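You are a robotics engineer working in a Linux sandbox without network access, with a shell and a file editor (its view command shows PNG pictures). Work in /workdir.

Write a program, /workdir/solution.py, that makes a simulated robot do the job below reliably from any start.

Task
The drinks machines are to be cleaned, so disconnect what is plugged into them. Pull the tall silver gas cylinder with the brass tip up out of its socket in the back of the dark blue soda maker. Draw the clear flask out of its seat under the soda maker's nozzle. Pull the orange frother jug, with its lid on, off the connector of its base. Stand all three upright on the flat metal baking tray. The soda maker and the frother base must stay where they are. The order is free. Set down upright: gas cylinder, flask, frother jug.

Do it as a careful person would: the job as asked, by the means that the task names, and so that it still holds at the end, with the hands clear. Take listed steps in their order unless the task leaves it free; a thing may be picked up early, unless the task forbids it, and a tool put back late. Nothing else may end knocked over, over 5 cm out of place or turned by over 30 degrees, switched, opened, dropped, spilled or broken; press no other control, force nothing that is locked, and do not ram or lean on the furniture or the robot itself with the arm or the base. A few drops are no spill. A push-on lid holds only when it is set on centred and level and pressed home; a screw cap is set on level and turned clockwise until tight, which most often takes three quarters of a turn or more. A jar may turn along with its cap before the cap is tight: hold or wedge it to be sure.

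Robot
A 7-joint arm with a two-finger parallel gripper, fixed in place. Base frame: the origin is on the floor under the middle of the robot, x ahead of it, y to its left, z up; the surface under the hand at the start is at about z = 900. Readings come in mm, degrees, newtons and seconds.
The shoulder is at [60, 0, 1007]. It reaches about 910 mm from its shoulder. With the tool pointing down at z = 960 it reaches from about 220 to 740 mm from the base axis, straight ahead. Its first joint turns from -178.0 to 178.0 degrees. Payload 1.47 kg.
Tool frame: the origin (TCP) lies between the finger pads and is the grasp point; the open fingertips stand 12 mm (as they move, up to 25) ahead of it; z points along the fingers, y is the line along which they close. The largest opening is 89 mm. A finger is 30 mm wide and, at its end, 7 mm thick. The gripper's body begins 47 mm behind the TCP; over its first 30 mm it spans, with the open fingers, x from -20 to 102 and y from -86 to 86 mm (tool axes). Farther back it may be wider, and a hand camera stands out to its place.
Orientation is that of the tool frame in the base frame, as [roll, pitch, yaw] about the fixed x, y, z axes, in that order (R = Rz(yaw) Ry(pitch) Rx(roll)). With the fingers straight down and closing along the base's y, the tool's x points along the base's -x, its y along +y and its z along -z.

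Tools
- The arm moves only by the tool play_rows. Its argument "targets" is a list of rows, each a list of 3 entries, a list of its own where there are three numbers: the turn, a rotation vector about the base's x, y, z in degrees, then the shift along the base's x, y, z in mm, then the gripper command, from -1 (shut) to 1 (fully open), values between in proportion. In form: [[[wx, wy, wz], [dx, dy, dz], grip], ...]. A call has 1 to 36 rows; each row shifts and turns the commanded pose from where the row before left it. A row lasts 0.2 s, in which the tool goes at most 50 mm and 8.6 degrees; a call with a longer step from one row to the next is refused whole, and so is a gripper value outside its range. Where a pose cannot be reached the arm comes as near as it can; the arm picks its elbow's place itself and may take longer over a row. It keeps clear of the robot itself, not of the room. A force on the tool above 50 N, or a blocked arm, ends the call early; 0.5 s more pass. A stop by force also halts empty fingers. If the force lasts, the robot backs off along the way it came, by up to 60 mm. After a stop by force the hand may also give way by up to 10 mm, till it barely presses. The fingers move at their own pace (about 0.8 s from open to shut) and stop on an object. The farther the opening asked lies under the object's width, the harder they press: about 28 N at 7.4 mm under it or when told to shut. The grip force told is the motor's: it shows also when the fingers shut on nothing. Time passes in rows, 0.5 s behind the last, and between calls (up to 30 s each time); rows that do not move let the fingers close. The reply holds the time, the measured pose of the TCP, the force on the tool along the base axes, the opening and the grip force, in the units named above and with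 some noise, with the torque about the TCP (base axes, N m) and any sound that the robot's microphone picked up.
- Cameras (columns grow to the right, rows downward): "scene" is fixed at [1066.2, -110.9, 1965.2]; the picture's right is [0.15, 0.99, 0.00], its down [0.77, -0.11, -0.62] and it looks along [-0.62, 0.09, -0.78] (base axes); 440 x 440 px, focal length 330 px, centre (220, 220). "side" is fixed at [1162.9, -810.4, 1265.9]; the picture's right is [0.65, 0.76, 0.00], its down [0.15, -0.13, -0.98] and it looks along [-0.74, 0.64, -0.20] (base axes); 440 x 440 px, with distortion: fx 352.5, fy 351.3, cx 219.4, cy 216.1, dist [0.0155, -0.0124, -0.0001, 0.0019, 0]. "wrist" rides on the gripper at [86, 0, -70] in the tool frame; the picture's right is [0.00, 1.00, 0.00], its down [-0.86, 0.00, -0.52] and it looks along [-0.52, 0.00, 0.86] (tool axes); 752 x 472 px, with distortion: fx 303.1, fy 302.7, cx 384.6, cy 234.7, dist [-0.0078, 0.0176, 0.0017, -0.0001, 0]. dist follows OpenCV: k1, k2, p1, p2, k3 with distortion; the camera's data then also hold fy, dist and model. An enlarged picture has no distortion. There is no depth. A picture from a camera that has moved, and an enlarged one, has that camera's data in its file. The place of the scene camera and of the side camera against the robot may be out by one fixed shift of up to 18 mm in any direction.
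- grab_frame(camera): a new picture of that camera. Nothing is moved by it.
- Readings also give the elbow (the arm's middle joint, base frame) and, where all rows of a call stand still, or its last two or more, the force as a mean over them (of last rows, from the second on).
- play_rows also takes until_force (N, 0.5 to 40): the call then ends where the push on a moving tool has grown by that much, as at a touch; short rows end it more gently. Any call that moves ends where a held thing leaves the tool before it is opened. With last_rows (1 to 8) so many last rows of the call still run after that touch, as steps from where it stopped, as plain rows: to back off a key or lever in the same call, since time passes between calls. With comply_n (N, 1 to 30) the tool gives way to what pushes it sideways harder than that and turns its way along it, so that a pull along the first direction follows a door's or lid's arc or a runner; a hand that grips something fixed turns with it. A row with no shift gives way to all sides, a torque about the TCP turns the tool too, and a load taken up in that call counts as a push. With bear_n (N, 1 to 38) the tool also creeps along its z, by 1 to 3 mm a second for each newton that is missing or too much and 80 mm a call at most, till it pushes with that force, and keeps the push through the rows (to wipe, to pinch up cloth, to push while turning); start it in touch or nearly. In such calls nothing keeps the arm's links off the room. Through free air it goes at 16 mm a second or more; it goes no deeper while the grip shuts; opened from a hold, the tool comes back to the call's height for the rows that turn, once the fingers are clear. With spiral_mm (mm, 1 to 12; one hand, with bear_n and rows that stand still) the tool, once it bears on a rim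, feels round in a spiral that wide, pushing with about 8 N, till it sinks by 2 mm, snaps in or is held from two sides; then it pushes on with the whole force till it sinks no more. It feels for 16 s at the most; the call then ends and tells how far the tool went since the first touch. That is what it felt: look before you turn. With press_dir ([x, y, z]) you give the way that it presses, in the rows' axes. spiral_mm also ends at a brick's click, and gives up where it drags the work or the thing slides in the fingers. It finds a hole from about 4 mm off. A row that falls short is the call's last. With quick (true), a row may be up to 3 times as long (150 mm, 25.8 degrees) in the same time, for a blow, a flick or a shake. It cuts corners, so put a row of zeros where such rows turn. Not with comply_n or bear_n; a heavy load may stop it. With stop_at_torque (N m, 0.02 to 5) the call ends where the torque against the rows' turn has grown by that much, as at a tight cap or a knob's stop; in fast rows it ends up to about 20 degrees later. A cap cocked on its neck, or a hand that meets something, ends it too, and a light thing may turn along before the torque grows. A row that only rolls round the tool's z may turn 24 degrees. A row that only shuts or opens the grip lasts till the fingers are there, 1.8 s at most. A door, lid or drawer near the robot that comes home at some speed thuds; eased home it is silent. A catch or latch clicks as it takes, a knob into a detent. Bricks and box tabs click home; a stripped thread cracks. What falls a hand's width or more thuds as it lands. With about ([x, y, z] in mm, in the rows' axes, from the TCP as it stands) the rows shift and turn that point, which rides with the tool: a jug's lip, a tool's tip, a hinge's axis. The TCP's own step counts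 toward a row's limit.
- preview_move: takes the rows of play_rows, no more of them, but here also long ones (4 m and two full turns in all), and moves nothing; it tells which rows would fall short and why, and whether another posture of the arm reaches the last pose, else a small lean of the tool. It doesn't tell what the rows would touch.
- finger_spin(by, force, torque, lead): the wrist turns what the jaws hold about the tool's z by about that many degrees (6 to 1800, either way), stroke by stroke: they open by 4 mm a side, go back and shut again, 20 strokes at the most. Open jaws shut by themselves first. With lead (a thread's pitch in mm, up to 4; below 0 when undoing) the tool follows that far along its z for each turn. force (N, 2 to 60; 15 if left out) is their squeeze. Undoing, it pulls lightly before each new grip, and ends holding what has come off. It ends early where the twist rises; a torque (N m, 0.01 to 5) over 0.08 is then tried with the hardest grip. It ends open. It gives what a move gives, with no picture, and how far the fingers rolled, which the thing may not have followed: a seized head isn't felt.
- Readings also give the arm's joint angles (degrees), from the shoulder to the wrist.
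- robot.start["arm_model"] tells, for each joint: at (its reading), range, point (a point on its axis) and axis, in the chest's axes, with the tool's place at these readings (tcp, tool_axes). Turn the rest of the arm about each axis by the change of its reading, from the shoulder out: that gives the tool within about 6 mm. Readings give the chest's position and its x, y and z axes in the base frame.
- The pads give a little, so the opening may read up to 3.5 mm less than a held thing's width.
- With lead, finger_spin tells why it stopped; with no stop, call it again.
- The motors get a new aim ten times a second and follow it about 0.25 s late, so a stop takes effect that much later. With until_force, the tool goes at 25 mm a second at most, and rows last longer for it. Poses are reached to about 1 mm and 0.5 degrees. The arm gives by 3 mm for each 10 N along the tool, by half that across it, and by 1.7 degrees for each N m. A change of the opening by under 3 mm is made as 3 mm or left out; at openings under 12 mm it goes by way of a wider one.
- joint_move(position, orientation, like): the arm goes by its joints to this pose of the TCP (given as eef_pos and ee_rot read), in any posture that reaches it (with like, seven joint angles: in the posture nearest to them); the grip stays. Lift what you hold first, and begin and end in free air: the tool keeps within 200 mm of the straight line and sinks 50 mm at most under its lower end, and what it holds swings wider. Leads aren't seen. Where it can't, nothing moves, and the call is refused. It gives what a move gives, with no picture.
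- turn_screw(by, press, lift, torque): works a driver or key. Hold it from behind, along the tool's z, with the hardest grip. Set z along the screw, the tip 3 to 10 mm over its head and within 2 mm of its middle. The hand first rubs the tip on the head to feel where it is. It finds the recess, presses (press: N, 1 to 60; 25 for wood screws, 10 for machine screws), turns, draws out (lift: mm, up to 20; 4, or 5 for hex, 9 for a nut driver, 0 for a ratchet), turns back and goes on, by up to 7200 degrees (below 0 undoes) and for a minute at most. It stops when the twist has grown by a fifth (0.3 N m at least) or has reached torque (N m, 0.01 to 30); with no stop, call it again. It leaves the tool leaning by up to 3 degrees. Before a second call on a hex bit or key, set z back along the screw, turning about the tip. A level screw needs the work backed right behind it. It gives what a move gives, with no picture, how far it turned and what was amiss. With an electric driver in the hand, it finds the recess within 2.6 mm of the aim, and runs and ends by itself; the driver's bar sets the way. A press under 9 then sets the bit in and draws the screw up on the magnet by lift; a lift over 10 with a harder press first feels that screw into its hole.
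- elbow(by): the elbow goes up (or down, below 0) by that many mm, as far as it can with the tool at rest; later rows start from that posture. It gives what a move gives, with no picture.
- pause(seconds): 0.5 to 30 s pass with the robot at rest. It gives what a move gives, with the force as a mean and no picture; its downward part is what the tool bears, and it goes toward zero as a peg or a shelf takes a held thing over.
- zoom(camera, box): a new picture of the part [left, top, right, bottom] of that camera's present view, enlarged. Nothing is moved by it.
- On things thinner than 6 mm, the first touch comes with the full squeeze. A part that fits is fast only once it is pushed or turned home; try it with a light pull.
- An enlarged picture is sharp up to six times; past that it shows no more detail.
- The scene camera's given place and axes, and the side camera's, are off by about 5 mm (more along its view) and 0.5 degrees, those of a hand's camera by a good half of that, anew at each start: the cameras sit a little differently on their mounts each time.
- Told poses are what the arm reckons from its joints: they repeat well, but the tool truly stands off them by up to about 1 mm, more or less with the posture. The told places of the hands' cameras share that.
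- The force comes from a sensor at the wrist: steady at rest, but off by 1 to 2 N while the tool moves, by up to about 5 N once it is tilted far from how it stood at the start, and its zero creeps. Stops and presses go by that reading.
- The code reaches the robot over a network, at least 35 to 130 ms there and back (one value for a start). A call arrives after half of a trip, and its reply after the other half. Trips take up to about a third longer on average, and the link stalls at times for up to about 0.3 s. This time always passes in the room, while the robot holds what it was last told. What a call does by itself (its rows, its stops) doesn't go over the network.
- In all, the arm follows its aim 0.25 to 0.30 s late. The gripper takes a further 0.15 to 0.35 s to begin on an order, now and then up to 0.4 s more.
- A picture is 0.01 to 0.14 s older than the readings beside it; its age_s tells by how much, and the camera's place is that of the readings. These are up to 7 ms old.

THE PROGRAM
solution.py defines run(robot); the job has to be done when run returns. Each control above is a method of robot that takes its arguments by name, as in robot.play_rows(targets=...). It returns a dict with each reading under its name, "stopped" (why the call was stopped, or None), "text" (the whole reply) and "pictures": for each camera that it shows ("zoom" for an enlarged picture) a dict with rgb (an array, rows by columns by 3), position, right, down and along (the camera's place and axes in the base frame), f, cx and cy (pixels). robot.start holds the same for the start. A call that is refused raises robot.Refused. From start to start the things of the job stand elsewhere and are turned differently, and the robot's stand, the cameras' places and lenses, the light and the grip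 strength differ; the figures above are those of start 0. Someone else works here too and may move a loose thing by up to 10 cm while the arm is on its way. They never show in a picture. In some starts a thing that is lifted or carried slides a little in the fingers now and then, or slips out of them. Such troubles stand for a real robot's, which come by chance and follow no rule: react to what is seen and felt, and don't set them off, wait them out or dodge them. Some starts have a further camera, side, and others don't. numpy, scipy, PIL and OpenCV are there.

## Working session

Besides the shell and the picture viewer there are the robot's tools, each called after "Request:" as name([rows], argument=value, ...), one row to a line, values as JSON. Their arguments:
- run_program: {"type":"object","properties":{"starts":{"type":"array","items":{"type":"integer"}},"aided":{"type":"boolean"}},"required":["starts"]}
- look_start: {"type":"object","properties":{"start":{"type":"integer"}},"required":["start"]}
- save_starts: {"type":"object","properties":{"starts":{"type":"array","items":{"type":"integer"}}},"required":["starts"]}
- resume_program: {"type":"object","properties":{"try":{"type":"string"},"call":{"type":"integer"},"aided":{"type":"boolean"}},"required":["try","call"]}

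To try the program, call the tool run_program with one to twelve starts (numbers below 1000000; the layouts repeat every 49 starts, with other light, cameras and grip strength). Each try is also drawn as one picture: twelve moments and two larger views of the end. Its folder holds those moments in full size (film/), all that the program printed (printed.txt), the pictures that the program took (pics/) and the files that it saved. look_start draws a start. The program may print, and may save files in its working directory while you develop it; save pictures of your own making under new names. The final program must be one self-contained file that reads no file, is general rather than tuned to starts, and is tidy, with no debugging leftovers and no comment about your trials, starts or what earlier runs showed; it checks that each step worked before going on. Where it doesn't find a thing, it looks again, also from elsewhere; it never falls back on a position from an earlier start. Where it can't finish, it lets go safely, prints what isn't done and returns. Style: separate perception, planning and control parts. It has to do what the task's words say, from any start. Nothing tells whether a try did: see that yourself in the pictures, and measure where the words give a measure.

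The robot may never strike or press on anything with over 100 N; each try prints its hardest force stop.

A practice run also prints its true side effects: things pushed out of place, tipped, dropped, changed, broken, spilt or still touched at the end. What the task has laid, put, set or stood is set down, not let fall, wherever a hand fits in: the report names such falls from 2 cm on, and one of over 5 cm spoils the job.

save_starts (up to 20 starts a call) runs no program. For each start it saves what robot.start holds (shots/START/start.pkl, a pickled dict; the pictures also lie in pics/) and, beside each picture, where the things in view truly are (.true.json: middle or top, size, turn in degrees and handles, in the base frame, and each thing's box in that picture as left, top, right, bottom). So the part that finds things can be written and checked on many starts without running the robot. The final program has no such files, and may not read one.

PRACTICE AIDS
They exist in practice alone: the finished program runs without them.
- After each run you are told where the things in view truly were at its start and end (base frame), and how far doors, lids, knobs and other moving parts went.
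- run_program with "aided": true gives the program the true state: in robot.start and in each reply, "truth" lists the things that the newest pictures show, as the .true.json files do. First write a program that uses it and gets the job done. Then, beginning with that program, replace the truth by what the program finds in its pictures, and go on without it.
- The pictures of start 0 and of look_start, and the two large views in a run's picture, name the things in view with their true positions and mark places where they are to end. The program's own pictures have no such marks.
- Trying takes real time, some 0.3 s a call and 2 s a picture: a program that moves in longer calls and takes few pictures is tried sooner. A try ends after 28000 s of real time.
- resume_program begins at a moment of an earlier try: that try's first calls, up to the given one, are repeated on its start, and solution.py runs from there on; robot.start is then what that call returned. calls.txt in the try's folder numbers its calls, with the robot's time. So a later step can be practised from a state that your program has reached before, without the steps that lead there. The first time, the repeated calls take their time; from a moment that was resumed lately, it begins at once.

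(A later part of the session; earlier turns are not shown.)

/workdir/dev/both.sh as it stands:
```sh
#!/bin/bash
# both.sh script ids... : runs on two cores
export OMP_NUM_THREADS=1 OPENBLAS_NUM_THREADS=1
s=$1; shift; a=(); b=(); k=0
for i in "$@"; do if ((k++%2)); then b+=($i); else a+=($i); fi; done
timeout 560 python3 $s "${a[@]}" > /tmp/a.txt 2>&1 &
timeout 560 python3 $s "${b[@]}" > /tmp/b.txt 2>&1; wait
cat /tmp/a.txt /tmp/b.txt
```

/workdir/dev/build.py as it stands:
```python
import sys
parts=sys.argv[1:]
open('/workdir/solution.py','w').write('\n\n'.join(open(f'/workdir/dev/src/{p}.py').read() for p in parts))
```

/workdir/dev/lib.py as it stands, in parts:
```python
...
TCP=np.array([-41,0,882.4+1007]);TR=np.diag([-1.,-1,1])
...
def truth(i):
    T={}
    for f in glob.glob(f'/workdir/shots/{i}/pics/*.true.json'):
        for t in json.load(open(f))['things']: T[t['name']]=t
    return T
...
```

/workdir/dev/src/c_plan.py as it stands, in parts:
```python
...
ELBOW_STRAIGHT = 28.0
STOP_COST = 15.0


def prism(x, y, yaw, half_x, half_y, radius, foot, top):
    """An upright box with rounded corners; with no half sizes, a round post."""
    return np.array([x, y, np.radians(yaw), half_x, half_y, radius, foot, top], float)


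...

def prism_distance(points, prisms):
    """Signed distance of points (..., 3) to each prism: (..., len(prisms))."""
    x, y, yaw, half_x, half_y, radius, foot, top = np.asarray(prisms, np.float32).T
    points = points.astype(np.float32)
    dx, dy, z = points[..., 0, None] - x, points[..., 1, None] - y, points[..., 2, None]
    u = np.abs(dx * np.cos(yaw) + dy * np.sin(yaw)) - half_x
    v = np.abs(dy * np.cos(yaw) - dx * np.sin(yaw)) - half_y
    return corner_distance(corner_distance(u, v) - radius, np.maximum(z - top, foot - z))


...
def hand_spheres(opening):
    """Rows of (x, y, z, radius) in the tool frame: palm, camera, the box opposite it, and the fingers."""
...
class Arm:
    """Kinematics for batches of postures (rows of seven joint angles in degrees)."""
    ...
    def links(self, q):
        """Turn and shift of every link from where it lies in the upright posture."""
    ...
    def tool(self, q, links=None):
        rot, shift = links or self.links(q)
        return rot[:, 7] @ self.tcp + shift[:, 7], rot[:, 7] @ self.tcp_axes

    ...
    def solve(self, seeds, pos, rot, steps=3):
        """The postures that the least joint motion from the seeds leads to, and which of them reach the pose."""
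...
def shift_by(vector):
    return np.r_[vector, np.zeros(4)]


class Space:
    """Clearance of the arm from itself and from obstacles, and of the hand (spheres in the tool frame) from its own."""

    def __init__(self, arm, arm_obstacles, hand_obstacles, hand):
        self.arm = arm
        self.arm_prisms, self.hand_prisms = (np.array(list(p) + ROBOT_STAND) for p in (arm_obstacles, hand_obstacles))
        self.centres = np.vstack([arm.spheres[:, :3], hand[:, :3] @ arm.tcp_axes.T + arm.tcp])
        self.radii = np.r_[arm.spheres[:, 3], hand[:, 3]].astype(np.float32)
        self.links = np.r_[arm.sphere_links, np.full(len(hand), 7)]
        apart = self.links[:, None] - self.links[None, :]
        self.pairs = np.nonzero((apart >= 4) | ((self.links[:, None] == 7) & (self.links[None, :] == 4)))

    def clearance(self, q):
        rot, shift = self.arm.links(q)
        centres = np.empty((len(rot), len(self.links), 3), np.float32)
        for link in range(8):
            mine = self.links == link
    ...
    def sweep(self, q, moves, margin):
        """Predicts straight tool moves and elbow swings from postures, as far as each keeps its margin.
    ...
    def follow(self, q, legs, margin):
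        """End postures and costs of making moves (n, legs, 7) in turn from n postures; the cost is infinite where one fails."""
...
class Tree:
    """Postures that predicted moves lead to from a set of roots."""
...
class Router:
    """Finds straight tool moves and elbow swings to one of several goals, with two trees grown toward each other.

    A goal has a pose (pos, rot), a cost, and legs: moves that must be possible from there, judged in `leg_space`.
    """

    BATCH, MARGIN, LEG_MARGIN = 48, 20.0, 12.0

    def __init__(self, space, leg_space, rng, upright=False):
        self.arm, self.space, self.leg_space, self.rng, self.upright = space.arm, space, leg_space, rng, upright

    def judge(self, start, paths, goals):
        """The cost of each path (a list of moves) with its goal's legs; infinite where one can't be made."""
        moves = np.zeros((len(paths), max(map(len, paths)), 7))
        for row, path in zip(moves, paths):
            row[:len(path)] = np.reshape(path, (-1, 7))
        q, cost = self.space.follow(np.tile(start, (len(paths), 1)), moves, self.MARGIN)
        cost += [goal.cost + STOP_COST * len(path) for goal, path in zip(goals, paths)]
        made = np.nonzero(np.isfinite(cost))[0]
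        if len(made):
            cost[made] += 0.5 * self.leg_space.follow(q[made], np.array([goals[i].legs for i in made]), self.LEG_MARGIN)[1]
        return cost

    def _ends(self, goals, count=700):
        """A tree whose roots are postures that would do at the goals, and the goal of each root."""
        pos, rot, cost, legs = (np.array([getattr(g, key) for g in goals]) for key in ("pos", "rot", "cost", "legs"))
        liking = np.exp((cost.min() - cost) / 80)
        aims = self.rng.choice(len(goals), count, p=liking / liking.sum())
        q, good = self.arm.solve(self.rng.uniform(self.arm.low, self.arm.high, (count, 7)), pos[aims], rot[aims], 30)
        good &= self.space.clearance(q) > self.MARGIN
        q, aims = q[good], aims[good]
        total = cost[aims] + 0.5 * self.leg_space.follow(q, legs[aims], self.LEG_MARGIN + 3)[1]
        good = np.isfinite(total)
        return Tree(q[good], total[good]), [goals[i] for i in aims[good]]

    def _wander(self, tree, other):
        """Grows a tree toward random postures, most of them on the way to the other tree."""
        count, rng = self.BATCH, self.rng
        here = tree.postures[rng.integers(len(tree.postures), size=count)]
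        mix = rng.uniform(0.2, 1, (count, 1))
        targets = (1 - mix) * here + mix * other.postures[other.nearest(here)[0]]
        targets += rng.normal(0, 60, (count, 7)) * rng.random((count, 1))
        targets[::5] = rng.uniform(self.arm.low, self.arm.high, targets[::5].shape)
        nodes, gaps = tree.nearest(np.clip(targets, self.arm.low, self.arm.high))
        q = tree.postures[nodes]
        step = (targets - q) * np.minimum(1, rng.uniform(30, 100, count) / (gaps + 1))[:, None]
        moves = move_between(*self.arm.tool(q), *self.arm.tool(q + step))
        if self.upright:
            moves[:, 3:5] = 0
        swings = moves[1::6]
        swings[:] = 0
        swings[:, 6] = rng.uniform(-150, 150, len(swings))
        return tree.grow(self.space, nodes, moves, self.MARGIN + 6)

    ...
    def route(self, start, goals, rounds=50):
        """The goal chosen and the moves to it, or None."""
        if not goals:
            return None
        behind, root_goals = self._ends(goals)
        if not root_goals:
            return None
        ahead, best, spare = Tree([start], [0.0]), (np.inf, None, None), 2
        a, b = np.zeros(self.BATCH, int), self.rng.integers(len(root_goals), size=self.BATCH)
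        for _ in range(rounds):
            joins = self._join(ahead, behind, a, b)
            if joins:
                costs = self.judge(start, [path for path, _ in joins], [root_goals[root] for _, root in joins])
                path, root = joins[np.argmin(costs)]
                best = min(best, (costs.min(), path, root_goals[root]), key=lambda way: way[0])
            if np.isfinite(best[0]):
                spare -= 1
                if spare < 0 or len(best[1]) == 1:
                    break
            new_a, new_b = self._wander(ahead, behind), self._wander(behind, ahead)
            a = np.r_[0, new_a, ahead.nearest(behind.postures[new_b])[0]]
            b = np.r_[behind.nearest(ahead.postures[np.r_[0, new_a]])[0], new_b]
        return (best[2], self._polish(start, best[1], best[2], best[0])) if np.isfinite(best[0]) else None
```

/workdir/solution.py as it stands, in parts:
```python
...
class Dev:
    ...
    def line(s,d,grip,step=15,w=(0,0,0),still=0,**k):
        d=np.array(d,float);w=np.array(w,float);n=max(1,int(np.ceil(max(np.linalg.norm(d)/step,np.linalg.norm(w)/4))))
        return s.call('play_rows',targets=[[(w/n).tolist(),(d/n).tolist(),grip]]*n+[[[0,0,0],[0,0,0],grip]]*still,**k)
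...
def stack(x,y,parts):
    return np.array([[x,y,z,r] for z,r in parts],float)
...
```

```bash
cd /workdir; cat > dev/src/a_head.py <<'E'
"""Takes the gas cylinder, the flask and the frother jug off their machines and stands them on the baking tray.

The file has four parts: what the things look like, perception, planning and control.
Lengths are in mm, angles in degrees, forces in newtons, all in the robot's base frame.
"""
from collections import namedtuple
from dataclasses import dataclass, replace

import cv2
import numpy as np
from scipy.spatial.transform import Rotation

TABLE = 900.0
UP = np.array([0.0, 0.0, 1.0])


def heading(deg):
    """Level unit vector(s) at an angle from the base's x."""
    angle = np.radians(deg)
    return np.stack([np.cos(angle), np.sin(angle), np.zeros_like(angle)], axis=-1)


def bearing(vector):
    return np.degrees(np.arctan2(vector[..., 1], vector[..., 0]))


def wrapped(deg):
    return (deg + 180) % 360 - 180


def turn(vector_deg):
    return Rotation.from_rotvec(vector_deg, degrees=True).as_matrix()


def turn_between(a, b):
    """Rotation vector (base axes) that takes orientation a to b."""
    return Rotation.from_matrix(b @ np.swapaxes(a, -1, -2)).as_rotvec(degrees=True)


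# =============================================================================
# The things: solid parts in each thing's own frame (u ahead, v to its left, z up from its foot)
# =============================================================================

Box = namedtuple("Box", "u v z colour")
Round = namedtuple("Round", "u v profile colour")
Rod = namedtuple("Rod", "start end radius colour")

SHAPES = {
    "soda maker": [
        Box((-163, 55), (-62, 62), (0, 20), "dark blue"),
        Box((-83, -53), (-35, 35), (20, 350), "wood"),
        Box((-51.5, 43), (-37, 37), (272, 325), "dark blue"),
        Round(0, 0, ((325, 16), (331, 16)), "white"),
        Round(0, 0, ((267, 24), (272, 24)), None),
        Box((43, 75), (-30, 30), (286, 294), None),
        Round(-123, 0, ((20, 38), (60, 38)), None)],
    "gas cylinder": [
        Round(0, 0, ((0, 30), (78, 30)), "metal"),
        Round(0, 0, ((78, 30), (197, 30)), "dark blue"),
        Round(0, 0, ((197, 30), (240, 30), (257, 21), (275, 12), (285, 12)), "metal"),
        Round(0, 0, ((285, 11), (305, 11)), "brass")],
    "flask": [Round(0, 0, ((0, 40), (140, 40), (166, 30.5), (192, 21), (215, 21)), "clear")],
    "frother jug": [
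        Round(0, 0, ((0, 46), (125, 46)), "orange"),
        Round(0, 0, ((125, 48), (128, 48)), "clear"),
        Round(0, 0, ((128, 11), (147, 11)), "black"),
        Rod((81, 0, 36), (81, 0, 108), 6, "black"),
        Rod((46, 0, 108), (81, 0, 108), 6, "black"),
        Rod((46, 0, 36), (81, 0, 36), 6, "black")],
    "frother base": [Round(0, 0, ((0, 58), (24, 58)), "black")],
    "tray": [Box((-135, 135), (-195, 195), (0, 18), "metal")],
    "citrus press": [
        Box((-115, 115), (-75, 75), (0, 20), "green"),
        Round(-75, 0, ((20, 13), (330, 13)), "metal"),
        Box((-100, 40), (-25, 25), (330, 390), "green"),
        Round(15, 0, ((313, 10), (430, 10)), "metal"),
        Round(15, 0, ((287, 45), (313, 45)), "metal"),
        Round(15, 0, ((150, 55), (185, 55)), "metal"),
        Rod((-35, 25, 360), (-35, 50, 360), 9, "metal"),
        Rod((-35, 50, 360), (-60, 50, 535), 7, "metal"),
        Rod((-60, 50, 535), (-75, 50, 640), 12, "wood")]}

# Where a thing sits in its machine: (machine, u, z).
SEATS = {"gas cylinder": ("soda maker", -123, 20), "flask": ("soda maker", 0, 20), "frother jug": ("frother base", 0, 24)}
TRAY_FLOOR = 3.0


@dataclass(frozen=True)
class Thing:
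    name: str
    x: float
    y: float
    yaw: float = 0.0
    foot: float = TABLE

    @property
    def origin(self):
        return np.array([self.x, self.y, self.foot])

    def place(self, local):
        """Points of the thing's own frame in the base frame."""
        return np.asarray(local, float) @ turn(UP * self.yaw).T + self.origin

    def moved(self, shift, spin=0.0):
        return replace(self, x=self.x + shift[0], y=self.y + shift[1], foot=self.foot + shift[2], yaw=self.yaw + spin)
E
python3 - <<'E'
s=open('/workdir/dev/src/c_plan.py').read()
s=s.replace('''def prism_distance(''','''# Things that aren't looked for are taken to fill these blocks: lower at the counter's front, higher farther off.
CLUTTER = [prism(1230, 0, 0, 1000, 2000, 0, 0, TABLE + 120), prism(1570, 0, 0, 1000, 2000, 0, 0, TABLE + 180),
           prism(1230, 1610, 0, 1000, 1000, 0, 0, TABLE + 160)]


def counter(height):
    return prism(1230, 0, 0, 1000, 2000, 0, 0, TABLE + height)


def prisms_of(things):
    """Prisms that enclose the parts of the things."""
    found = []
    for thing in things:
        for part in SHAPES[thing.name]:
            if isinstance(part, Box):
                pieces = [(part.u, part.v, 0, part.z)]
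            elif isinstance(part, Round):
                pieces = [((part.u, part.u), (part.v, part.v), max(r0, r1), (z0, z1))
                          for (z0, r0), (z1, r1) in zip(part.profile, part.profile[1:])]
            else:
                ends = np.linspace(part.start, part.end, 2 + int(abs(part.end[2] - part.start[2]) // 80))
                pieces = [((a[0], b[0]), (a[1], b[1]), part.radius, (min(a[2], b[2]) - part.radius, max(a[2], b[2]) + part.radius))
                          for a, b in zip(ends, ends[1:])]
            for u, v, radius, z in pieces:
                x, y, _ = thing.place([np.mean(u), np.mean(v), 0])
                found.append(prism(x, y, thing.yaw, np.ptp(u) / 2, np.ptp(v) / 2, radius, *(thing.foot + np.array(z))))
    return found


def load_spheres(thing, pos, rot):
    """Rows of (x, y, z, radius) in the tool frame that stand for a thing held with the tool at this pose."""
    rows = []
    for part in SHAPES[thing.name]:
        if isinstance(part, Rod):
            rows += [(*end, part.radius + 2) for end in (part.start, part.end)]
        else:
            heights, radii = np.array(part.profile, float).T
            for z in np.arange(heights[0] + 11, heights[-1], 22):
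                radius = np.interp(z, heights, radii) + 1.5
                rows.append((part.u, part.v, np.clip(z, radius - 4, max(heights[-1] - radius + 8, heights[0] + 11)), radius))
    rows = np.array(rows, float)
    return np.column_stack([(thing.place(rows[:, :3]) - pos) @ rot, rows[:, 3]])


def tool_axes(azimuth, pitch, camera_up=True):
    """Fingers along `azimuth`, dipped by `pitch`, closing along a level line."""
    z = np.cos(np.radians(pitch)) * heading(azimuth) - np.sin(np.radians(pitch)) * UP
    y = heading(azimuth + (-90 if camera_up else 90))
    return np.column_stack([np.cross(y, z), y, z])


def prism_distance(''',1)
# Space: one obstacle list for the arm, one for the hand, hand may be thinned
s=s.replace('''    """Clearance of the arm from itself and from obstacles, and of the hand (spheres in the tool frame) from its own."""

    def __init__(self, arm, arm_obstacles, hand_obstacles, hand):
        self.arm = arm
''','''    """Clearance of the arm from itself and from obstacles, and of the hand (spheres in the tool frame) from its own.

    `slack` lets the hand come that much nearer than the arm, for the work close to the machines.
    """

    def __init__(self, arm, arm_obstacles, hand_obstacles, hand, slack=0.0):
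        self.arm = arm
''').replace("self.radii = np.r_[arm.spheres[:, 3], hand[:, 3]].astype","self.radii = np.r_[arm.spheres[:, 3], hand[:, 3] - slack].astype")
s=s.replace("STOP_COST = 15.0","STOP_COST = 15.0\nMARGIN, LEG_MARGIN = 17.0, 9.0")
s=s.replace("BATCH, MARGIN, LEG_MARGIN = 48, 20.0, 12.0","BATCH = 48").replace("self.MARGIN","MARGIN").replace("self.LEG_MARGIN","LEG_MARGIN")
i=s.index("    def _ends(");j=s.index("    def _wander(self, tree")
s=s[:i]+s[j:]
s=s.replace('''        behind, root_goals = self._ends(goals)
        if not root_goals:
            return None
''','''        behind = Tree([goal.posture for goal in goals], [goal.cost + goal.leg_cost for goal in goals])
''').replace("root_goals","goals")
s=s.replace('''    A goal has a pose (pos, rot), a cost, and legs: moves that must be possible from there, judged in `leg_space`.
''','''    The goal's legs must be possible from where the way ends; `leg_space` judges the arm's part in them.
''')
s+='''

# A pose to work at: the fingers' opening there, the thing as it then stands, and how much this choice is disliked.
Work = namedtuple("Work", "pos rot opening thing cost")
# A posture in free room, the legs from it in to the work and out again, and their costs.
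Goal = namedtuple("Goal", "posture legs cost leg_cost work")
# One half of a visit: the hand with its load, what it keeps clear of, and the move that takes it off the work.
Side = namedtuple("Side", "hand obstacles first")
LEGS_IN = 3


class Planner:
    """Turns poses to work at into goals, with the low and tight moves that lead in to them and out again."""

    SLACK = 8.0

    def __init__(self, arm, rng):
        self.arm, self.rng = arm, rng

    def free_space(self, things, hand):
        obstacles = prisms_of(things) + CLUTTER
        return Space(self.arm, obstacles, obstacles, hand)

    def leg_space(self, things, floor, hand, hand_obstacles=()):
        return Space(self.arm, prisms_of(things) + [counter(floor)], hand_obstacles, hand, self.SLACK)

    def postures(self, poses, space, margin, seeds=30):
        """Random postures that reach the poses with room to spare, the pose of each, and its room."""
        which = np.repeat(np.arange(len(poses)), seeds)
        pos, rot = (np.array([pose[k] for pose in poses])[which] for k in (0, 1))
        q, good = self.arm.solve(self.rng.uniform(self.arm.low, self.arm.high, (len(which), 7)), pos, rot, 25)
        q, which = q[good], which[good]
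        room = np.concatenate([space.clearance(part) for part in np.array_split(q, 1 + len(q) // 200)])
        return q[room > margin], which[room > margin], room[room > margin]

    def ways_out(self, q, side, things, floor, tries=10):
        """From each posture the best of some random ways to free room: legs (n, 3, 7), end postures, costs.

        After the side's first move comes a level one that keeps to the robot's side, then a steep one up.
        """
        rng, space = self.rng, self.leg_space(things, floor, side.hand, side.obstacles)
        off, first_cost = space.follow(q, np.tile(shift_by(side.first), (len(q), 1, 1)), LEG_MARGIN)
        off, count = np.repeat(off, tries, axis=0), len(q) * tries
        pos, rot = self.arm.tool(off)
        legs = np.zeros((count, 3, 7))
        legs[:, 0, :3] = side.first
        inward = bearing(self.arm.points[0] - pos)
        way = np.where(rng.random(count) < 0.4, bearing(-rot[:, :, 2]) + rng.normal(0, 25, count), inward + rng.uniform(-130, 130, count))
        reach = rng.uniform(20, 180, count) * (rng.random(count) < 0.7)
        legs[:, 1, :3] = heading(way) * reach[:, None]
        legs[:, 1, 0] = np.minimum(legs[:, 1, 0], np.maximum(15, 560 - pos[:, 0]))
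        legs[:, 1, 5] = rng.normal(0, 0.2, count) * reach * (rng.random(count) < 0.6)
        lowest = (pos[:, None, 2] + rot[:, 2] @ side.hand[:, :3].T - side.hand[:, 3]).min(axis=1)
        rise = np.maximum(0, rng.choice([block[7] for block in CLUTTER[:2]], count) + MARGIN + rng.uniform(8, 40, count) - lowest)
        drift = rise * rng.uniform(0, 1.2, count) * (rng.random(count) < 0.7)
        legs[:, 2, :3] = heading(inward + rng.normal(0, 45, count)) * drift[:, None] + UP * rise[:, None]
        legs[:, 2, 5] = rng.normal(0, 0.2, count) * rise * (rng.random(count) < 0.5)
        ends, cost = space.follow(off, legs[:, 1:], LEG_MARGIN + 1)
        outward = np.maximum(0, -(legs[:, 1, :3] * heading(inward)).sum(axis=1))
        cost += np.repeat(first_cost, tries) + 0.3 * reach + 0.1 * drift + outward
        cost[self.free_space(things, side.hand).clearance(ends) < MARGIN + 2] = np.inf
        best = np.arange(len(q)) * tries + cost.reshape(-1, tries).argmin(axis=1)
        return legs[best], ends[best], cost[best]

    def visits(self, works, sides, things, floor, wanted=7):
        """Goals at the best of the works; `sides` gives a work's way in (backward) and its way out."""
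        works = sorted(works, key=lambda work: work.cost)[:120]
        if not works:
            return []
        q, which, room = self.postures(works, self.leg_space(things, floor, hand_spheres(40)), LEG_MARGIN + 1)
        order = {i: works[i].cost + 6 * max(0, 40 - room[which == i].max()) + self.rng.uniform(0, 30) for i in set(which)}
        goals, served = [], 0
        for i in sorted(order, key=order.get)[:45]:
            mine = q[which == i][np.argsort(-np.minimum(room[which == i], 30), kind="stable")[:8]]
            way_in, way_out = sides(works[i])
            legs_out, _, cost_out = self.ways_out(mine, way_out, things, floor)
            made = np.isfinite(cost_out)
            if not made.any():
                continue
            legs_in, starts, cost_in = self.ways_out(mine[made], way_in, things, floor)
            for start, a, b, cost in zip(starts, legs_in, legs_out[made], cost_in + cost_out[made]):
                if np.isfinite(cost):
                    goals.append(Goal(start, np.vstack([-a[::-1], b]), works[i].cost + 0.2 * cost, 0.3 * cost, works[i]))
            served += np.isfinite(cost_in).any()
            if served == wanted:
                break
        return goals


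def hand_room(hand, places, rot, obstacles):
    """The least clearance of the hand's spheres with the tool at any of these places."""
    centres = hand[:, :3] @ rot.T + np.reshape(places, (-1, 1, 3))
    return (prism_distance(centres, obstacles).min(axis=2) - hand[:, 3]).min()


# How each thing is held: the point in its frame, its width there, the lift that frees it from its seat, and how
# far the fingers must draw back to be clear of it.
Hold = namedtuple("Hold", "point width lift back")
HOLDS = {"gas cylinder": Hold((0, 0, 291), 23, 55, 45), "flask": Hold((0, 0, 206), 42, 12, 50), "frother jug": Hold((81, 0, 78), 12, 25, 45)}


def grasp_styles(thing):
    """Rows of (azimuth, pitch, camera up, how far the held point lies ahead of the TCP, opening, cost)."""
    if thing.name == "frother jug":
        return [(thing.yaw + side * (90 + skew), pitch, True, ahead, 28, 6 * abs(pitch - 37) + 1.5 * abs(skew - 10) + 5 * (ahead - 10))
                for side in (-1, 1) for skew in range(-10, 31, 5) for pitch in (30, 33, 36, 40) for ahead in (10, 14)]
    if thing.name == "flask":
        return [(thing.yaw + around, pitch, up, ahead, opening, pitch + 40 * (not up) + 3 * (ahead - 7))
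                for around in range(0, 360, 10) for pitch, up in ((0, True), (10, True), (5, False), (15, False), (22, False))
                for ahead, opening in ((7, 62), (13, 54))]
    return [(thing.yaw + around, pitch, up, ahead, opening, 0.5 * abs(pitch - 25) + 40 * (not up) + 3 * (ahead - 6))
            for around in range(0, 360, 10) for pitch in (5, 20, 35, 50, 65, 80) for up in (True, False)
            for ahead, opening in ((6, 44), (15, 34))]


def grasps(arm, thing, things):
    """The poses from which the open hand fits round the thing."""
    obstacles, point, works = prisms_of(things), thing.place(HOLDS[thing.name].point), []
    for azimuth, pitch, camera_up, ahead, opening, cost in grasp_styles(thing):
        rot = tool_axes(azimuth, pitch, camera_up)
        pos = point - ahead * rot[:, 2]
        stretch = arm.stretch(pos, rot)
        if stretch < 647:
            room = hand_room(hand_spheres(opening), [pos - back * rot[:, 2] for back in (0, 10, 20, 35)], rot, obstacles)
            if room > 1.2:
                works.append(Work(pos, rot, opening, thing, cost + 12 * max(0, 10 - room) + max(0, stretch - 600)))
    return works


def open_side(work, things):
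    return Side(hand_spheres(work.opening), prisms_of(things), -HOLDS[work.thing.name].back * work.rot[:, 2])


def loaded_side(work, others, lift):
    hand = np.vstack([hand_spheres(HOLDS[work.thing.name].width), load_spheres(work.thing, work.pos, work.rot)])
    return Side(hand, prisms_of(others), UP * lift)


def settings(arm, grasp, spot, others):
    """The poses at which the held thing stands on the spot, turned any way."""
    hand, obstacles, works = loaded_side(grasp, others, 0).hand, prisms_of(others), []
    for azimuth in range(-180, 180, 10):
        spin = azimuth - bearing(grasp.rot[:, 2])
        thing = grasp.thing.moved(spot - grasp.thing.origin, spin)
        pos, rot = spot + turn(UP * spin) @ (grasp.pos - grasp.thing.origin), turn(UP * spin) @ grasp.rot
        stretch, room = arm.stretch(pos, rot), hand_room(hand, [pos, pos + 40 * UP], rot, obstacles)
        if stretch < 635 and room > 12:
            works.append(Work(pos, rot, grasp.opening, thing, 3 * max(0, 40 - room) + max(0, stretch - 580)))
    return works
'''
open('/workdir/dev/src/c_plan.py','w').write(s)
E
cat > dev/src/x_truth.py <<'E'
def truth_things(T):
    f=np.array(T['soda flask']['centre']);c=np.array(T['gas cylinder']['centre']);j=T['frother jug']
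    yaw=float(bearing(f-c));p=T['lever citrus press']['centre'];t=T['baking tray']
    jy=j['yaw'];jc=np.array(j['centre'])-22*heading(jy)
    L=[Thing('soda maker',*f[:2],yaw),Thing('flask',*f[:2],yaw,920),Thing('gas cylinder',*c[:2],yaw,920),Thing('frother jug',*jc[:2],jy,924),Thing('frother base',*jc[:2]),
       Thing('tray',*t['centre'][:2],t['yaw']+90),Thing('citrus press',*p[:2],T['lever citrus press']['yaw']-90)]
    return {t.name:t for t in L}
def hidden(K):
    ox,oy=K['frother base'].x-510,K['frother base'].y-500
    return [prism(820+ox,275+oy,0,0,0,125,900,1080),prism(680+ox,483+oy,0,10,0,55,900,1050),prism(335+ox,900+oy,0,30,485,0,900,1013),prism(385+ox,610+oy,0,25,25,0,900,990),
      prism(520+ox,770+oy,0,0,0,100,900,1060),prism(680+ox,-120+oy,0,0,50,38,900,995),prism(620+ox,85+oy,0,0,0,88,900,920)]
E
cat > dev/off.py <<'E'
import sys,time; sys.path.insert(0,'/workdir/dev');sys.path.insert(0,'/workdir')
import lib, numpy as np
from solution import *
def runpath(sp,q,moves,true=None):
    m=99
    for mv in moves:
        n=1 if true is None else 5
        for k in range(n):
            q=sp.sweep(q,mv/n,-999)[0][0]
            if true is not None: m=min(m,true.clearance(q)[0])
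    return q,round(float(m))
def desc(moves): return ''.join('e' if m[6] else 'm' for m in moves)
def dw(w): return f'az{bearing(w.rot[:,2]):.0f} p{np.degrees(np.arcsin(-w.rot[2,2])):.0f}{"" if w.rot[2,0]>0 else "dn"} o{w.opening} c{w.cost:.0f}'
if __name__=='__main__':
  for i in map(int,sys.argv[1:]):
    st=lib.start(i);arm=Arm(st);rng=np.random.default_rng(0);q=np.array(st['joint angles']);P=Planner(arm,rng)
    K=truth_things(lib.truth(i));o=f'{i:2d} ';hid=hidden(K);tray=K.pop('tray')
    for name,d in (('frother jug',(-20,-110,3)),('flask',(30,15,3)),('gas cylinder',(-60,100,3))):
        t=time.time();things=list(K.values());others=[v for k,v in K.items() if k!=name]
        works=grasps(arm,K[name],things)
        goals=P.visits(works,lambda w:(open_side(w,things),loaded_side(w,others,HOLDS[name].lift)),others,112);tg=time.time()-t
        o+=f'| {name[-4:]} '
        H=hand_spheres(62 if name=='flask' else 44)
        r=Router(P.free_space(things,H),P.leg_space(others,112,H),rng).route(q,goals)
        if r is None: o+=f'NO GRASP ({len(works)},{len(goals)}) {time.time()-t:.0f}s';continue
        g,moves=r;sp=P.free_space(things,H);q,_=runpath(sp,q,moves);w=g.work
        o+=f'{dw(w)} {desc(moves)} {tg:.0f}+{time.time()-t-tg:.0f}s '
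        HL=loaded_side(w,others,0).hand
        q,m1=runpath(sp,q,g.legs[:3],Space(arm,hid,hid,hand_spheres(w.opening)));q,m2=runpath(sp,q,g.legs[3:],Space(arm,hid,hid,HL));o+=f'h{m1},{m2} '
        t=time.time();works=settings(arm,w,tray.place(d),others)
        goals=P.visits(works,lambda s:(loaded_side(s,others,40),open_side(s,others+[s.thing])),others,70);tg=time.time()-t
        r=Router(P.free_space(others,HL),P.leg_space(others,70,HL),rng,True).route(q,goals)
        if r is None: o+=f'NO PLACE ({len(works)},{len(goals)}) {time.time()-t:.0f}s {q.round()}';K.pop(name);continue
        p,moves=r;o+=f'-> az{bearing(p.work.rot[:,2]):.0f} {desc(moves)} {tg:.0f}+{time.time()-t-tg:.0f}s '
        q,_=runpath(sp,q,moves+list(p.legs));K[name]=p.work.thing
    print(o,flush=True)
E
python3 dev/build.py a_head c_plan x_truth; dev/both.sh dev/off.py 0 2 3 4 6 7 9 10 12 13 19 22 24 27
```

```text
 0 |  jug az-15 p36 o28 c102 mm 1+3s h15,21 -> az-20 mmm 1+3s | lask NO GRASP (0,0) 0s| nder az-3 p5 o44 c104 mmm 1+2s h28,30 -> az10 mme 1+3s 
 3 |  jug az-5 p33 o28 c159 m 1+0s h9,13 -> az50 mmmmm 1+4s | lask NO GRASP (0,0) 0s| nder az41 p20 o44 c106 mm 2+3s h34,35 -> az60 mm 1+3s 
 6 |  jug az-10 p33 o28 c134 mmmm 1+4s h9,13 NO PLACE (17,33) 8s [-79. -34. 124.  66. -25.  69.  71.]| lask NO GRASP (0,0) 0s| nder az115 p20dn o44 c146 mmm 3+2s h99,99 -> az20 mmm 1+3s 
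 9 |  jug az-15 p40 o28 c149 memmmm 1+7s h15,22 -> az30 emmemmm 1+5s | lask NO GRASP (0,0) 0s| nder az18 p80 o34 c124 mm 2+5s h34,34 -> az-40 m 2+0s 
12 |  jug az0 p30 o28 c208 mmmmemm 0+6s h2,6 -> az-60 mmmmmm 2+5s | lask NO GRASP (0,0) 0s| nder az4 p65 o34 c137 memmmm 3+8s h40,35 -> az-70 mm 1+2s 
19 |  jug az-10 p33 o28 c114 mmmemem 1+13s h9,11 -> az-40 mmmm 1+7s | lask NO GRASP (0,0) 0s| nder az49 p20 o44 c106 mm 2+3s h47,49 -> az60 mm 1+2s 
24 |  jug az0 p30 o28 c208 mm 0+3s h2,6 -> az40 mememm 1+5s | lask NO GRASP (0,0) 0s| nder NO GRASP (16,0) 1s
 2 |  jug az-10 p36 o28 c103 mm 1+3s h16,20 -> az10 mmmem 2+4s | lask NO GRASP (0,0) 0s| nder az69 p20 o44 c106 mm 1+2s h46,49 -> az30 m 1+0s 
 4 |  jug az0 p30 o28 c182 mmm 1+2s h2,6 -> az30 mmmemm 1+5s | lask NO GRASP (0,0) 0s| nder NO GRASP (2,0) 0s
 7 |  jug az-10 p30 o28 c140 mmmemm 1+10s h3,7 -> az-100 mmmm 1+5s | lask NO GRASP (0,0) 0s| nder az-14 p5 o44 c104 mmmmm 1+5s h22,23 -> az40 mmmme 1+4s 
10 |  jug az-5 p30 o28 c205 mm 0+4s h2,6 -> az-10 mmmmem 1+9s | lask NO GRASP (0,0) 0s| nder az44 p20 o44 c106 mm 1+2s h43,48 -> az30 mm 1+2s 
13 |  jug az-10 p33 o28 c114 mmmmmmm 1+9s h9,13 -> az-80 mmm 1+6s | lask NO GRASP (0,0) 0s| nder az-10 p5 o44 c104 mmm 1+3s h53,39 -> az20 mmmem 1+3s 
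22 |  jug az-25 p33 o28 c106 mmm 1+3s h5,14 -> az-0 mmmmm 2+7s | lask NO GRASP (0,0) 0s| nder az19 p20 o44 c106 mm 1+3s h31,32 -> az50 mm 1+2s 
27 |  jug az-15 p36 o28 c102 mmm 1+3s h16,18 -> az-10 mmmmmm 1+5s | lask NO GRASP (0,0) 0s| nder az79 p80 o34 c124 mm 1+2s h63,63 -> az-20 m 2+1s 
```

```bash
cd /workdir; python3 - <<'E'
s=open('/workdir/dev/src/c_plan.py').read()
s=s.replace('''                pieces = [((part.u, part.u), (part.v, part.v), max(r0, r1), (z0, z1))
                          for (z0, r0), (z1, r1) in zip(part.profile, part.profile[1:])]
''','''                rings = np.vstack([np.linspace(a, b, 1 + int(abs(a[1] - b[1]) // 6), endpoint=False)
                                   for a, b in zip(part.profile, part.profile[1:])] + [part.profile[-1]])
                pieces = [((part.u, part.u), (part.v, part.v), (r0 + r1) / 2, (z0, z1))
                          for (z0, r0), (z1, r1) in zip(rings, rings[1:])]
''').replace('"""Prisms that enclose the parts of the things."""','"""Prisms that stand for the parts of the things."""')
open('/workdir/dev/src/c_plan.py','w').write(s)
E
cat > dev/dbg.py <<'E'
import sys,time; sys.path.insert(0,'/workdir/dev');sys.path.insert(0,'/workdir')
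from off import *
from collections import Counter
def why(sp,q):
    rot,shift=sp.arm.links(q);C=np.einsum('mij,mj->mi',rot[0,sp.links],sp.centres)+shift[0,sp.links];o=[]
    for part,P in ((sp.links==7,sp.hand_prisms),((sp.links>=2)&(sp.links<7),sp.arm_prisms)):
        D=prism_distance(C[part],P)-sp.radii[part,None];a,b=np.unravel_index(D.argmin(),D.shape)
        o.append((round(float(D.min())),f'L{sp.links[part][a]}:{P[b][0]:.0f},{P[b][1]:.0f},top{P[b][7]:.0f}'))
    a,b=sp.pairs;own=np.linalg.norm(C[a]-C[b],axis=1)-sp.radii[a]-sp.radii[b];k=own.argmin()
    o.append((round(float(own[k])),f'self{sp.links[a[k]]}-{sp.links[b[k]]}'))
    return min(o)
if __name__=='__main__':
    i=int(sys.argv[1]);name={'j':'frother jug','f':'flask','c':'gas cylinder'}[sys.argv[2]]
    st=lib.start(i);arm=Arm(st);P=Planner(arm,np.random.default_rng(0));K=truth_things(lib.truth(i));K.pop('tray')
    for k in {'j':(),'f':['frother jug'],'c':['frother jug','flask']}[sys.argv[2]]: K.pop(k)
    things=list(K.values());others=[v for k,v in K.items() if k!=name];print(K[name])
    works=sorted(grasps(arm,K[name],things),key=lambda w:w.cost);ls=P.leg_space(others,112,hand_spheres(40))
    for w in works[::max(1,len(works)//12)]:
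        q,_,room=P.postures([w],ls,-999,80);o=f'{dw(w)} st{arm.stretch(w.pos,w.rot):.0f} ik{len(q)}'
        if len(q):
            o+=str(why(ls,q[room.argmax()]));q=q[room>10][:8]
        if len(q):
            for side in (open_side(w,things),loaded_side(w,others,HOLDS[name].lift)):
                sp=P.leg_space(others,112,side.hand,side.obstacles);e,c=sp.follow(q,np.tile(shift_by(side.first),(len(q),1,1)),9)
                o+=f' first {np.isfinite(c).sum()}/{len(q)} {why(sp,e[0])} ways {np.isfinite(P.ways_out(q,side,others,112,60)[2]).sum()}'
        print(o)
E
python3 dev/build.py a_head c_plan x_truth; export OMP_NUM_THREADS=1; python3 dev/dbg.py 4 c; python3 dev/dbg.py 24 c; python3 dev/dbg.py 0 f;  python3 dev/dbg.py 10 f
```

```text
Thing(name='gas cylinder', x=np.float64(640.0), y=np.float64(326.0), yaw=-166.75948008481282, foot=920)
az13 p65 o34 c155 st639 ik32(60, 'L2:-100,170,top1520') first 0/8 (12, 'L7:587,314,top1250') ways 0 first 0/8 (-36, 'L7:641,326,top960') ways 0
az13 p65dn o34 c195 st639 ik10(59, 'L2:1230,0,top1012') first 0/8 (13, 'L7:640,326,top1225') ways 0 first 0/8 (-36, 'L7:641,326,top960') ways 0
Thing(name='gas cylinder', x=np.float64(610.0), y=np.float64(323.0), yaw=170.15417763214742, foot=920)
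az110 p5 o44 c59 st607 ik35(40, 'L2:-100,170,top1520') first 5/6 (31, 'L5:550,-70,top1213') ways 2 first 6/6 (16, 'L7:556,332,top1250') ways 0
az110 p20 o44 c87 st630 ik30(38, 'L2:-100,170,top1520') first 1/6 (23, 'L7:610,323,top1225') ways 1 first 0/6 (-9, 'L7:610,323,top960') ways 0
az90 p20 o44 c107 st552 ik27(41, 'L5:500,-32,top1269') first 0/6 (13, 'L5:500,-32,top1269') ways 0 first 6/6 (16, 'L7:556,332,top1250') ways 0
az90 p35 o34 c112 st589 ik24(47, 'L5:496,-20,top1325') first 7/8 (12, 'L5:496,-20,top1325') ways 0 first 8/8 (16, 'L7:556,332,top1250') ways 2
az90 p20 o34 c113 st553 ik37(28, 'L5:500,-32,top1269') first 0/8 (11, 'L7:610,323,top1195') ways 0 first 8/8 (7, 'L5:488,-20,top1384') ways 0
az110 p5 o34 c124 st610 ik31(42, 'L5:550,-70,top1213') first 1/6 (13, 'L5:550,-70,top1213') ways 1 first 5/6 (16, 'L7:556,332,top1250') ways 1
az80 p5 o34 c141 st484 ik34(34, 'L6:550,-70,top1213') first 0/8 (13, 'L6:550,-70,top1213') ways 0 first 7/8 (16, 'L7:556,332,top1250') ways 0
az110 p20 o34 c147 st634 ik35(41, 'L5:500,-32,top1269') first 0/5 (17, 'L7:610,323,top1225') ways 0 first 0/5 (-22, 'L7:610,323,top960') ways 0
az100 p20dn o34 c153 st592 ik32(37, 'L2:1230,0,top1012') first 6/8 (10, 'L5:505,-70,top1290') ways 1 first 8/8 (16, 'L7:556,332,top1250') ways 0
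az90 p5dn o34 c155 st523 ik30(34, 'L6:500,-32,top1269') first 0/8 (12, 'L6:500,-32,top1269') ways 0 first 8/8 (16, 'L7:556,332,top1250') ways 0
az100 p35dn o34 c175 st623 ik24(49, 'L2:1230,0,top1012') first 7/8 (19, 'L5:496,-20,top1325') ways 4 first 0/8 (-9, 'L7:610,323,top960') ways 0
az110 p20dn o34 c187 st634 ik25(41, 'L2:1230,0,top1012') first 0/8 (25, 'L5:500,-32,top1269') ways 0 first 0/8 (-9, 'L7:610,323,top960') ways 0
Thing(name='flask', x=np.float64(518.0), y=np.float64(295.0), yaw=6.546290783294036, foot=920)
az107 p-0 o62 c35 st472 ik38(62, 'L5:1230,0,top1012') first 4/8 (29, 'L2:-100,170,top1520') ways 4 first 8/8 (16, 'L7:464,289,top920') ways 1
az137 p-0 o62 c39 st604 ik29(46, 'L5:1230,0,top1012') first 5/5 (30, 'L5:1230,0,top1012') ways 4 first 5/5 (16, 'L7:464,289,top920') ways 0
az117 p10 o62 c42 st527 ik24(65, 'L4:505,-170,top1290') first 7/8 (30, 'L7:514,295,top1225') ways 6 first 8/8 (14, 'L7:514,295,top1225') ways 0
az117 p5dn o62 c79 st522 ik28(53, 'L2:-100,170,top1520') first 8/8 (35, 'L7:514,295,top1225') ways 7 first 8/8 (16, 'L7:464,289,top920') ways 1
az107 p15dn o62 c90 st489 ik26(74, 'L2:1230,0,top1012') first 7/8 (11, 'L5:505,-170,top1290') ways 5 first 8/8 (12, 'L7:514,295,top1225') ways 0
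az117 p-0 o54 c96 st519 ik25(59, 'L5:1230,0,top1012') first 5/8 (9, 'L4:460,-170,top1230') ways 5 first 8/8 (11, 'L4:505,-170,top1290') ways 0
az127 p15dn o62 c97 st575 ik25(62, 'L4:505,-170,top1290') first 6/8 (15, 'L4:505,-170,top1290') ways 6 first 8/8 (5, 'L7:514,295,top1225') ways 0
az97 p10 o54 c111 st440 ik27(96, 'L5:1230,0,top1012') first 7/8 (11, 'L4:505,-170,top1290') ways 7 first 8/8 (11, 'L4:505,-170,top1290') ways 1
az137 p10 o54 c127 st616 ik41(56, 'L4:496,-120,top1325') first 0/8 (13, 'L7:518,295,top1112') ways 0 first 8/8 (11, 'L7:514,295,top1225') ways 0
az117 p5dn o54 c144 st524 ik34(68, 'L2:-100,170,top1520') first 7/8 (34, 'L7:514,295,top1225') ways 4 first 8/8 (16, 'L7:464,289,top920') ways 2
az107 p5dn o54 c144 st478 ik30(69, 'L2:-100,170,top1520') first 7/8 (13, 'L5:505,-170,top1290') ways 3 first 8/8 (16, 'L7:464,289,top920') ways 1
az97 p15dn o54 c157 st448 ik34(94, 'L6:514,295,top1225') first 8/8 (27, 'L7:450,287,top1250') ways 7 first 8/8 (12, 'L7:450,287,top1250') ways 2
az127 p15dn o54 c157 st578 ik22(61, 'L4:505,-170,top1290') first 8/8 (26, 'L7:514,295,top1225') ways 7 first 8/8 (9, 'L7:514,295,top1225') ways 2
az97 p22dn o54 c173 st460 ik31(87, 'L6:514,295,top1225') first 8/8 (13, 'L2:1230,0,top1012') ways 6 first 8/8 (10, 'L7:450,287,top1250') ways 0
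Thing(name='flask', x=np.float64(611.0), y=np.float64(323.0), yaw=-25.523424501068014, foot=920)
az74 p-0 o62 c35 st435 ik39(41, 'L6:550,-70,top1085') first 0/8 (11, 'L6:550,-70,top1085') ways 0 first 8/8 (16, 'L7:562,346,top920') ways 1
az114 p-0 o62 c36 st601 ik29(36, 'L5:1230,0,top1012') first 2/2 (17, 'L5:550,-70,top1085') ways 0 first 2/2 (16, 'L7:562,346,top920') ways 0
az74 p5dn o62 c79 st440 ik32(52, 'L6:550,-70,top1213') first 4/8 (9, 'L6:550,-70,top1213') ways 2 first 8/8 (16, 'L7:562,346,top920') ways 1
az124 p-0 o62 c84 st646 ik17(8, 'L3:1230,0,top1012')
az74 p-0 o54 c96 st433 ik32(36, 'L6:550,-70,top1085') first 0/8 (16, 'L6:550,-70,top1085') ways 0 first 8/8 (16, 'L7:562,346,top920') ways 1
az104 p-0 o54 c96 st556 ik30(28, 'L5:550,-70,top1085') first 0/8 (12, 'L7:611,323,top1112') ways 0 first 8/8 (16, 'L7:562,346,top920') ways 0
az64 p10 o54 c111 st415 ik35(63, 'L2:-100,170,top1520') first 1/8 (12, 'L5:460,-70,top1230') ways 1 first 8/8 (13, 'L7:550,352,top1250') ways 2
az104 p15dn o62 c111 st571 ik31(45, 'L5:550,-70,top1213') first 3/8 (16, 'L5:550,-70,top1213') ways 0 first 0/8 (4, 'L7:562,346,top920') ways 0
az94 p5dn o54 c144 st516 ik24(40, 'L6:550,-70,top1213') first 0/8 (16, 'L6:550,-70,top1213') ways 0 first 8/8 (16, 'L7:562,346,top920') ways 0
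az104 p5dn o54 c144 st561 ik18(35, 'L5:550,-70,top1085') first 0/8 (13, 'L5:550,-70,top1085') ways 0 first 8/8 (16, 'L7:562,346,top920') ways 0
az74 p15dn o54 c157 st453 ik38(45, 'L6:550,-70,top1213') first 0/8 (12, 'L6:550,-70,top1213') ways 0 first 8/8 (14, 'L2:1230,0,top1012') ways 1
az84 p22dn o54 c164 st501 ik22(51, 'L2:-100,170,top1520') first 0/8 (17, 'L7:607,325,top1225') ways 0 first 8/8 (10, 'L7:607,325,top1225') ways 0
```

```bash
cd /workdir; python3 - <<'E'
s=open('/workdir/dev/src/c_plan.py').read()
s=s.replace('''        legs[:, 1, 5] = rng.normal(0, 0.2, count) * reach * (rng.random(count) < 0.6)
''','''        to_radial = wrapped(inward + 180 - bearing(rot[:, :, 2])) * (np.abs(rot[:, 2, 2]) < 0.8)
        legs[:, 1, 5] = np.clip(to_radial * rng.uniform(-0.3, 0.8, count), -reach / 2, reach / 2) * (rng.random(count) < 0.7)
''').replace('''        legs[:, 2, 5] = rng.normal(0, 0.2, count) * rise * (rng.random(count) < 0.5)
''','''        legs[:, 2, 5] = np.clip(to_radial * rng.uniform(-0.2, 0.6, count), -rise / 2, rise / 2) * (rng.random(count) < 0.6)
''').replace("def ways_out(self, q, side, things, floor, tries=10):","def ways_out(self, q, side, things, floor, tries):")
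s=s.replace('''        for i in sorted(order, key=order.get)[:45]:
''','''        for rank, i in enumerate((sorted(order, key=order.get)[:30] * 3)[:60]):
            tries = 10 + 5 * (rank - 2 * served)
''').replace("self.ways_out(mine, way_out, things, floor)","self.ways_out(mine, way_out, things, floor, int(np.clip(tries, 10, 70)))").replace("self.ways_out(mine[made], way_in, things, floor)","self.ways_out(mine[made], way_in, things, floor, 20)")
s=s.replace("for around in range(0, 360, 10) for pitch in (5, 20, 35, 50, 65, 80) for up in (True, False)","for around in range(0, 360, 5) for pitch in (-10, 5, 20, 35, 50, 65, 80) for up in (True, False)")
s=s.replace('''    works = sorted(works, key=lambda work: work.cost)[:120]''','''    works = sorted(works, key=lambda work: work.cost + self.rng.uniform(0, 60))[:120]''')
open('/workdir/dev/src/c_plan.py','w').write(s)
E
python3 dev/build.py a_head c_plan x_truth; dev/both.sh dev/off.py 0 2 3 4 6 7 9 10 12 13 19 22 24 27
```

```text
 0 |  jug az-10 p36 o28 c128 mm 1+4s h16,20 -> az-0 mmmm 3+5s | lask az117 p-0 o54 c96 memm 3+4s h34,33 -> az30 mm 2+3s | nder az37 p20 o44 c29 mmem 2+3s h30,29 -> az30 mm 2+2s 
 3 |  jug az0 p30 o28 c188 mm 2+3s h2,6 -> az-40 emmmm 2+4s | lask NO GRASP (53,0) 9s| nder az26 p20 o44 c29 mmm 2+2s h49,50 -> az-30 mm 2+2s 
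 6 |  jug az-5 p30 o28 c140 mmmemmm 1+10s h2,7 -> az-40 mmm 2+3s | lask az5 p10 o62 c42 mm 1+4s h48,47 NO PLACE (0,0) 0s [ 82. -74. -10. 140. -74.  62.  56.]| nder az115 p35 o44 c81 memm 3+4s h31,30 -> az30 memmmmm 2+5s 
 9 |  jug az-15 p36 o28 c124 mmmm 1+6s h16,21 -> az-50 mmmemmmmmm 2+9s | lask az78 p10 o62 c42 mmemm 1+3s h47,41 NO PLACE (0,0) 0s [ 66. -83. -35. 144.   4.  42. -39.]| nder az-17 p80 o44 c58 m 3+0s h34,33 -> az-50 mmm 2+2s 
12 |  jug az0 p30 o28 c208 mmmmmmmmmm 1+10s h2,6 -> az30 mmmm 2+9s | lask az74 p10 o62 c42 mm 2+2s h48,56 -> az20 mm 2+2s | nder az-6 p65 o44 c125 mmemmem 14+4s h51,55 -> az0 mm 2+2s 
19 |  jug az-15 p30 o28 c123 mmmmm 2+7s h3,8 -> az-110 mmmm 2+12s | lask NO GRASP (116,9) 11s| nder az59 p20 o44 c58 memmmm 2+3s h57,58 -> az20 mmm 2+2s 
24 |  jug az0 p30 o28 c208 mmm 1+3s h2,6 -> az30 memmmmmm 2+4s | lask az10 p10 o62 c46 mem 1+4s h88,70 -> az-40 mmm 2+5s | nder az115 p-10dn o44 c110 mmmmm 12+5s h38,35 -> az40 memmm 2+5s 
 2 |  jug az-15 p36 o28 c121 m 2+0s h16,21 -> az10 mmm 3+6s | lask az-101 p5dn o62 c79 mm 1+4s h23,31 -> az-40 mmm 2+8s | nder az24 p20 o44 c29 mmm 2+2s h37,37 -> az10 mm 2+3s 
 4 |  jug az-5 p30 o28 c140 mm 1+3s h2,6 -> az20 emmmm 2+5s | lask az-17 p-0 o62 c38 memm 1+4s h44,29 -> az-20 mem 2+4s | nder az108 p-10dn o34 c174 mmm 6+2s h36,38 NO PLACE (14,50) 6s [ 30.  28. -53.  67. 123. 102.  97.]
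 7 |  jug az-10 p33 o28 c134 mmmmem 1+9s h9,11 -> az-0 memmem 3+5s | lask az66 p-0 o62 c70 memm 3+4s h39,31 -> az10 mm 2+1s | nder az-34 p20 o44 c50 mmm 2+4s h45,16 -> az50 mmmm 2+3s 
10 |  jug az0 p30 o28 c208 m 1+3s h2,6 -> az-50 mmemmm 2+2s | lask az74 p5dn o62 c79 mmem 11+2s h32,32 -> az-20 mm 2+2s | nder az-6 p20 o44 c29 mmm 2+5s h34,34 -> az40 mm 2+2s 
13 |  jug az-15 p33 o28 c116 mmmmmm 1+4s h10,14 -> az-70 mmmmmm 2+4s | lask az60 p-0 o54 c96 memmmemm 9+3s h47,8 -> az40 mmmmmmmmm 2+8s | nder az-15 p20 o44 c29 emmmemm 2+4s h30,33 -> az60 mmm 2+4s 
22 |  jug az-25 p30 o28 c115 mmmmmm 1+11s h5,13 -> az-20 emmm 2+6s | lask az-31 p5dn o62 c79 mem 2+4s h45,17 -> az-40 mmmmmm 2+9s | nder az34 p20 o44 c29 mm 2+3s h35,35 -> az40 mm 2+3s 
27 |  jug az-20 p36 o28 c116 mm 1+4s h11,14 -> az30 mmmmm 2+7s | lask az-51 p5dn o62 c79 mm 2+3s h15,19 -> az-40 memmemm 2+2s | nder az64 p20 o44 c29 mem 2+3s h47,49 -> az30 mm 2+2s 
```

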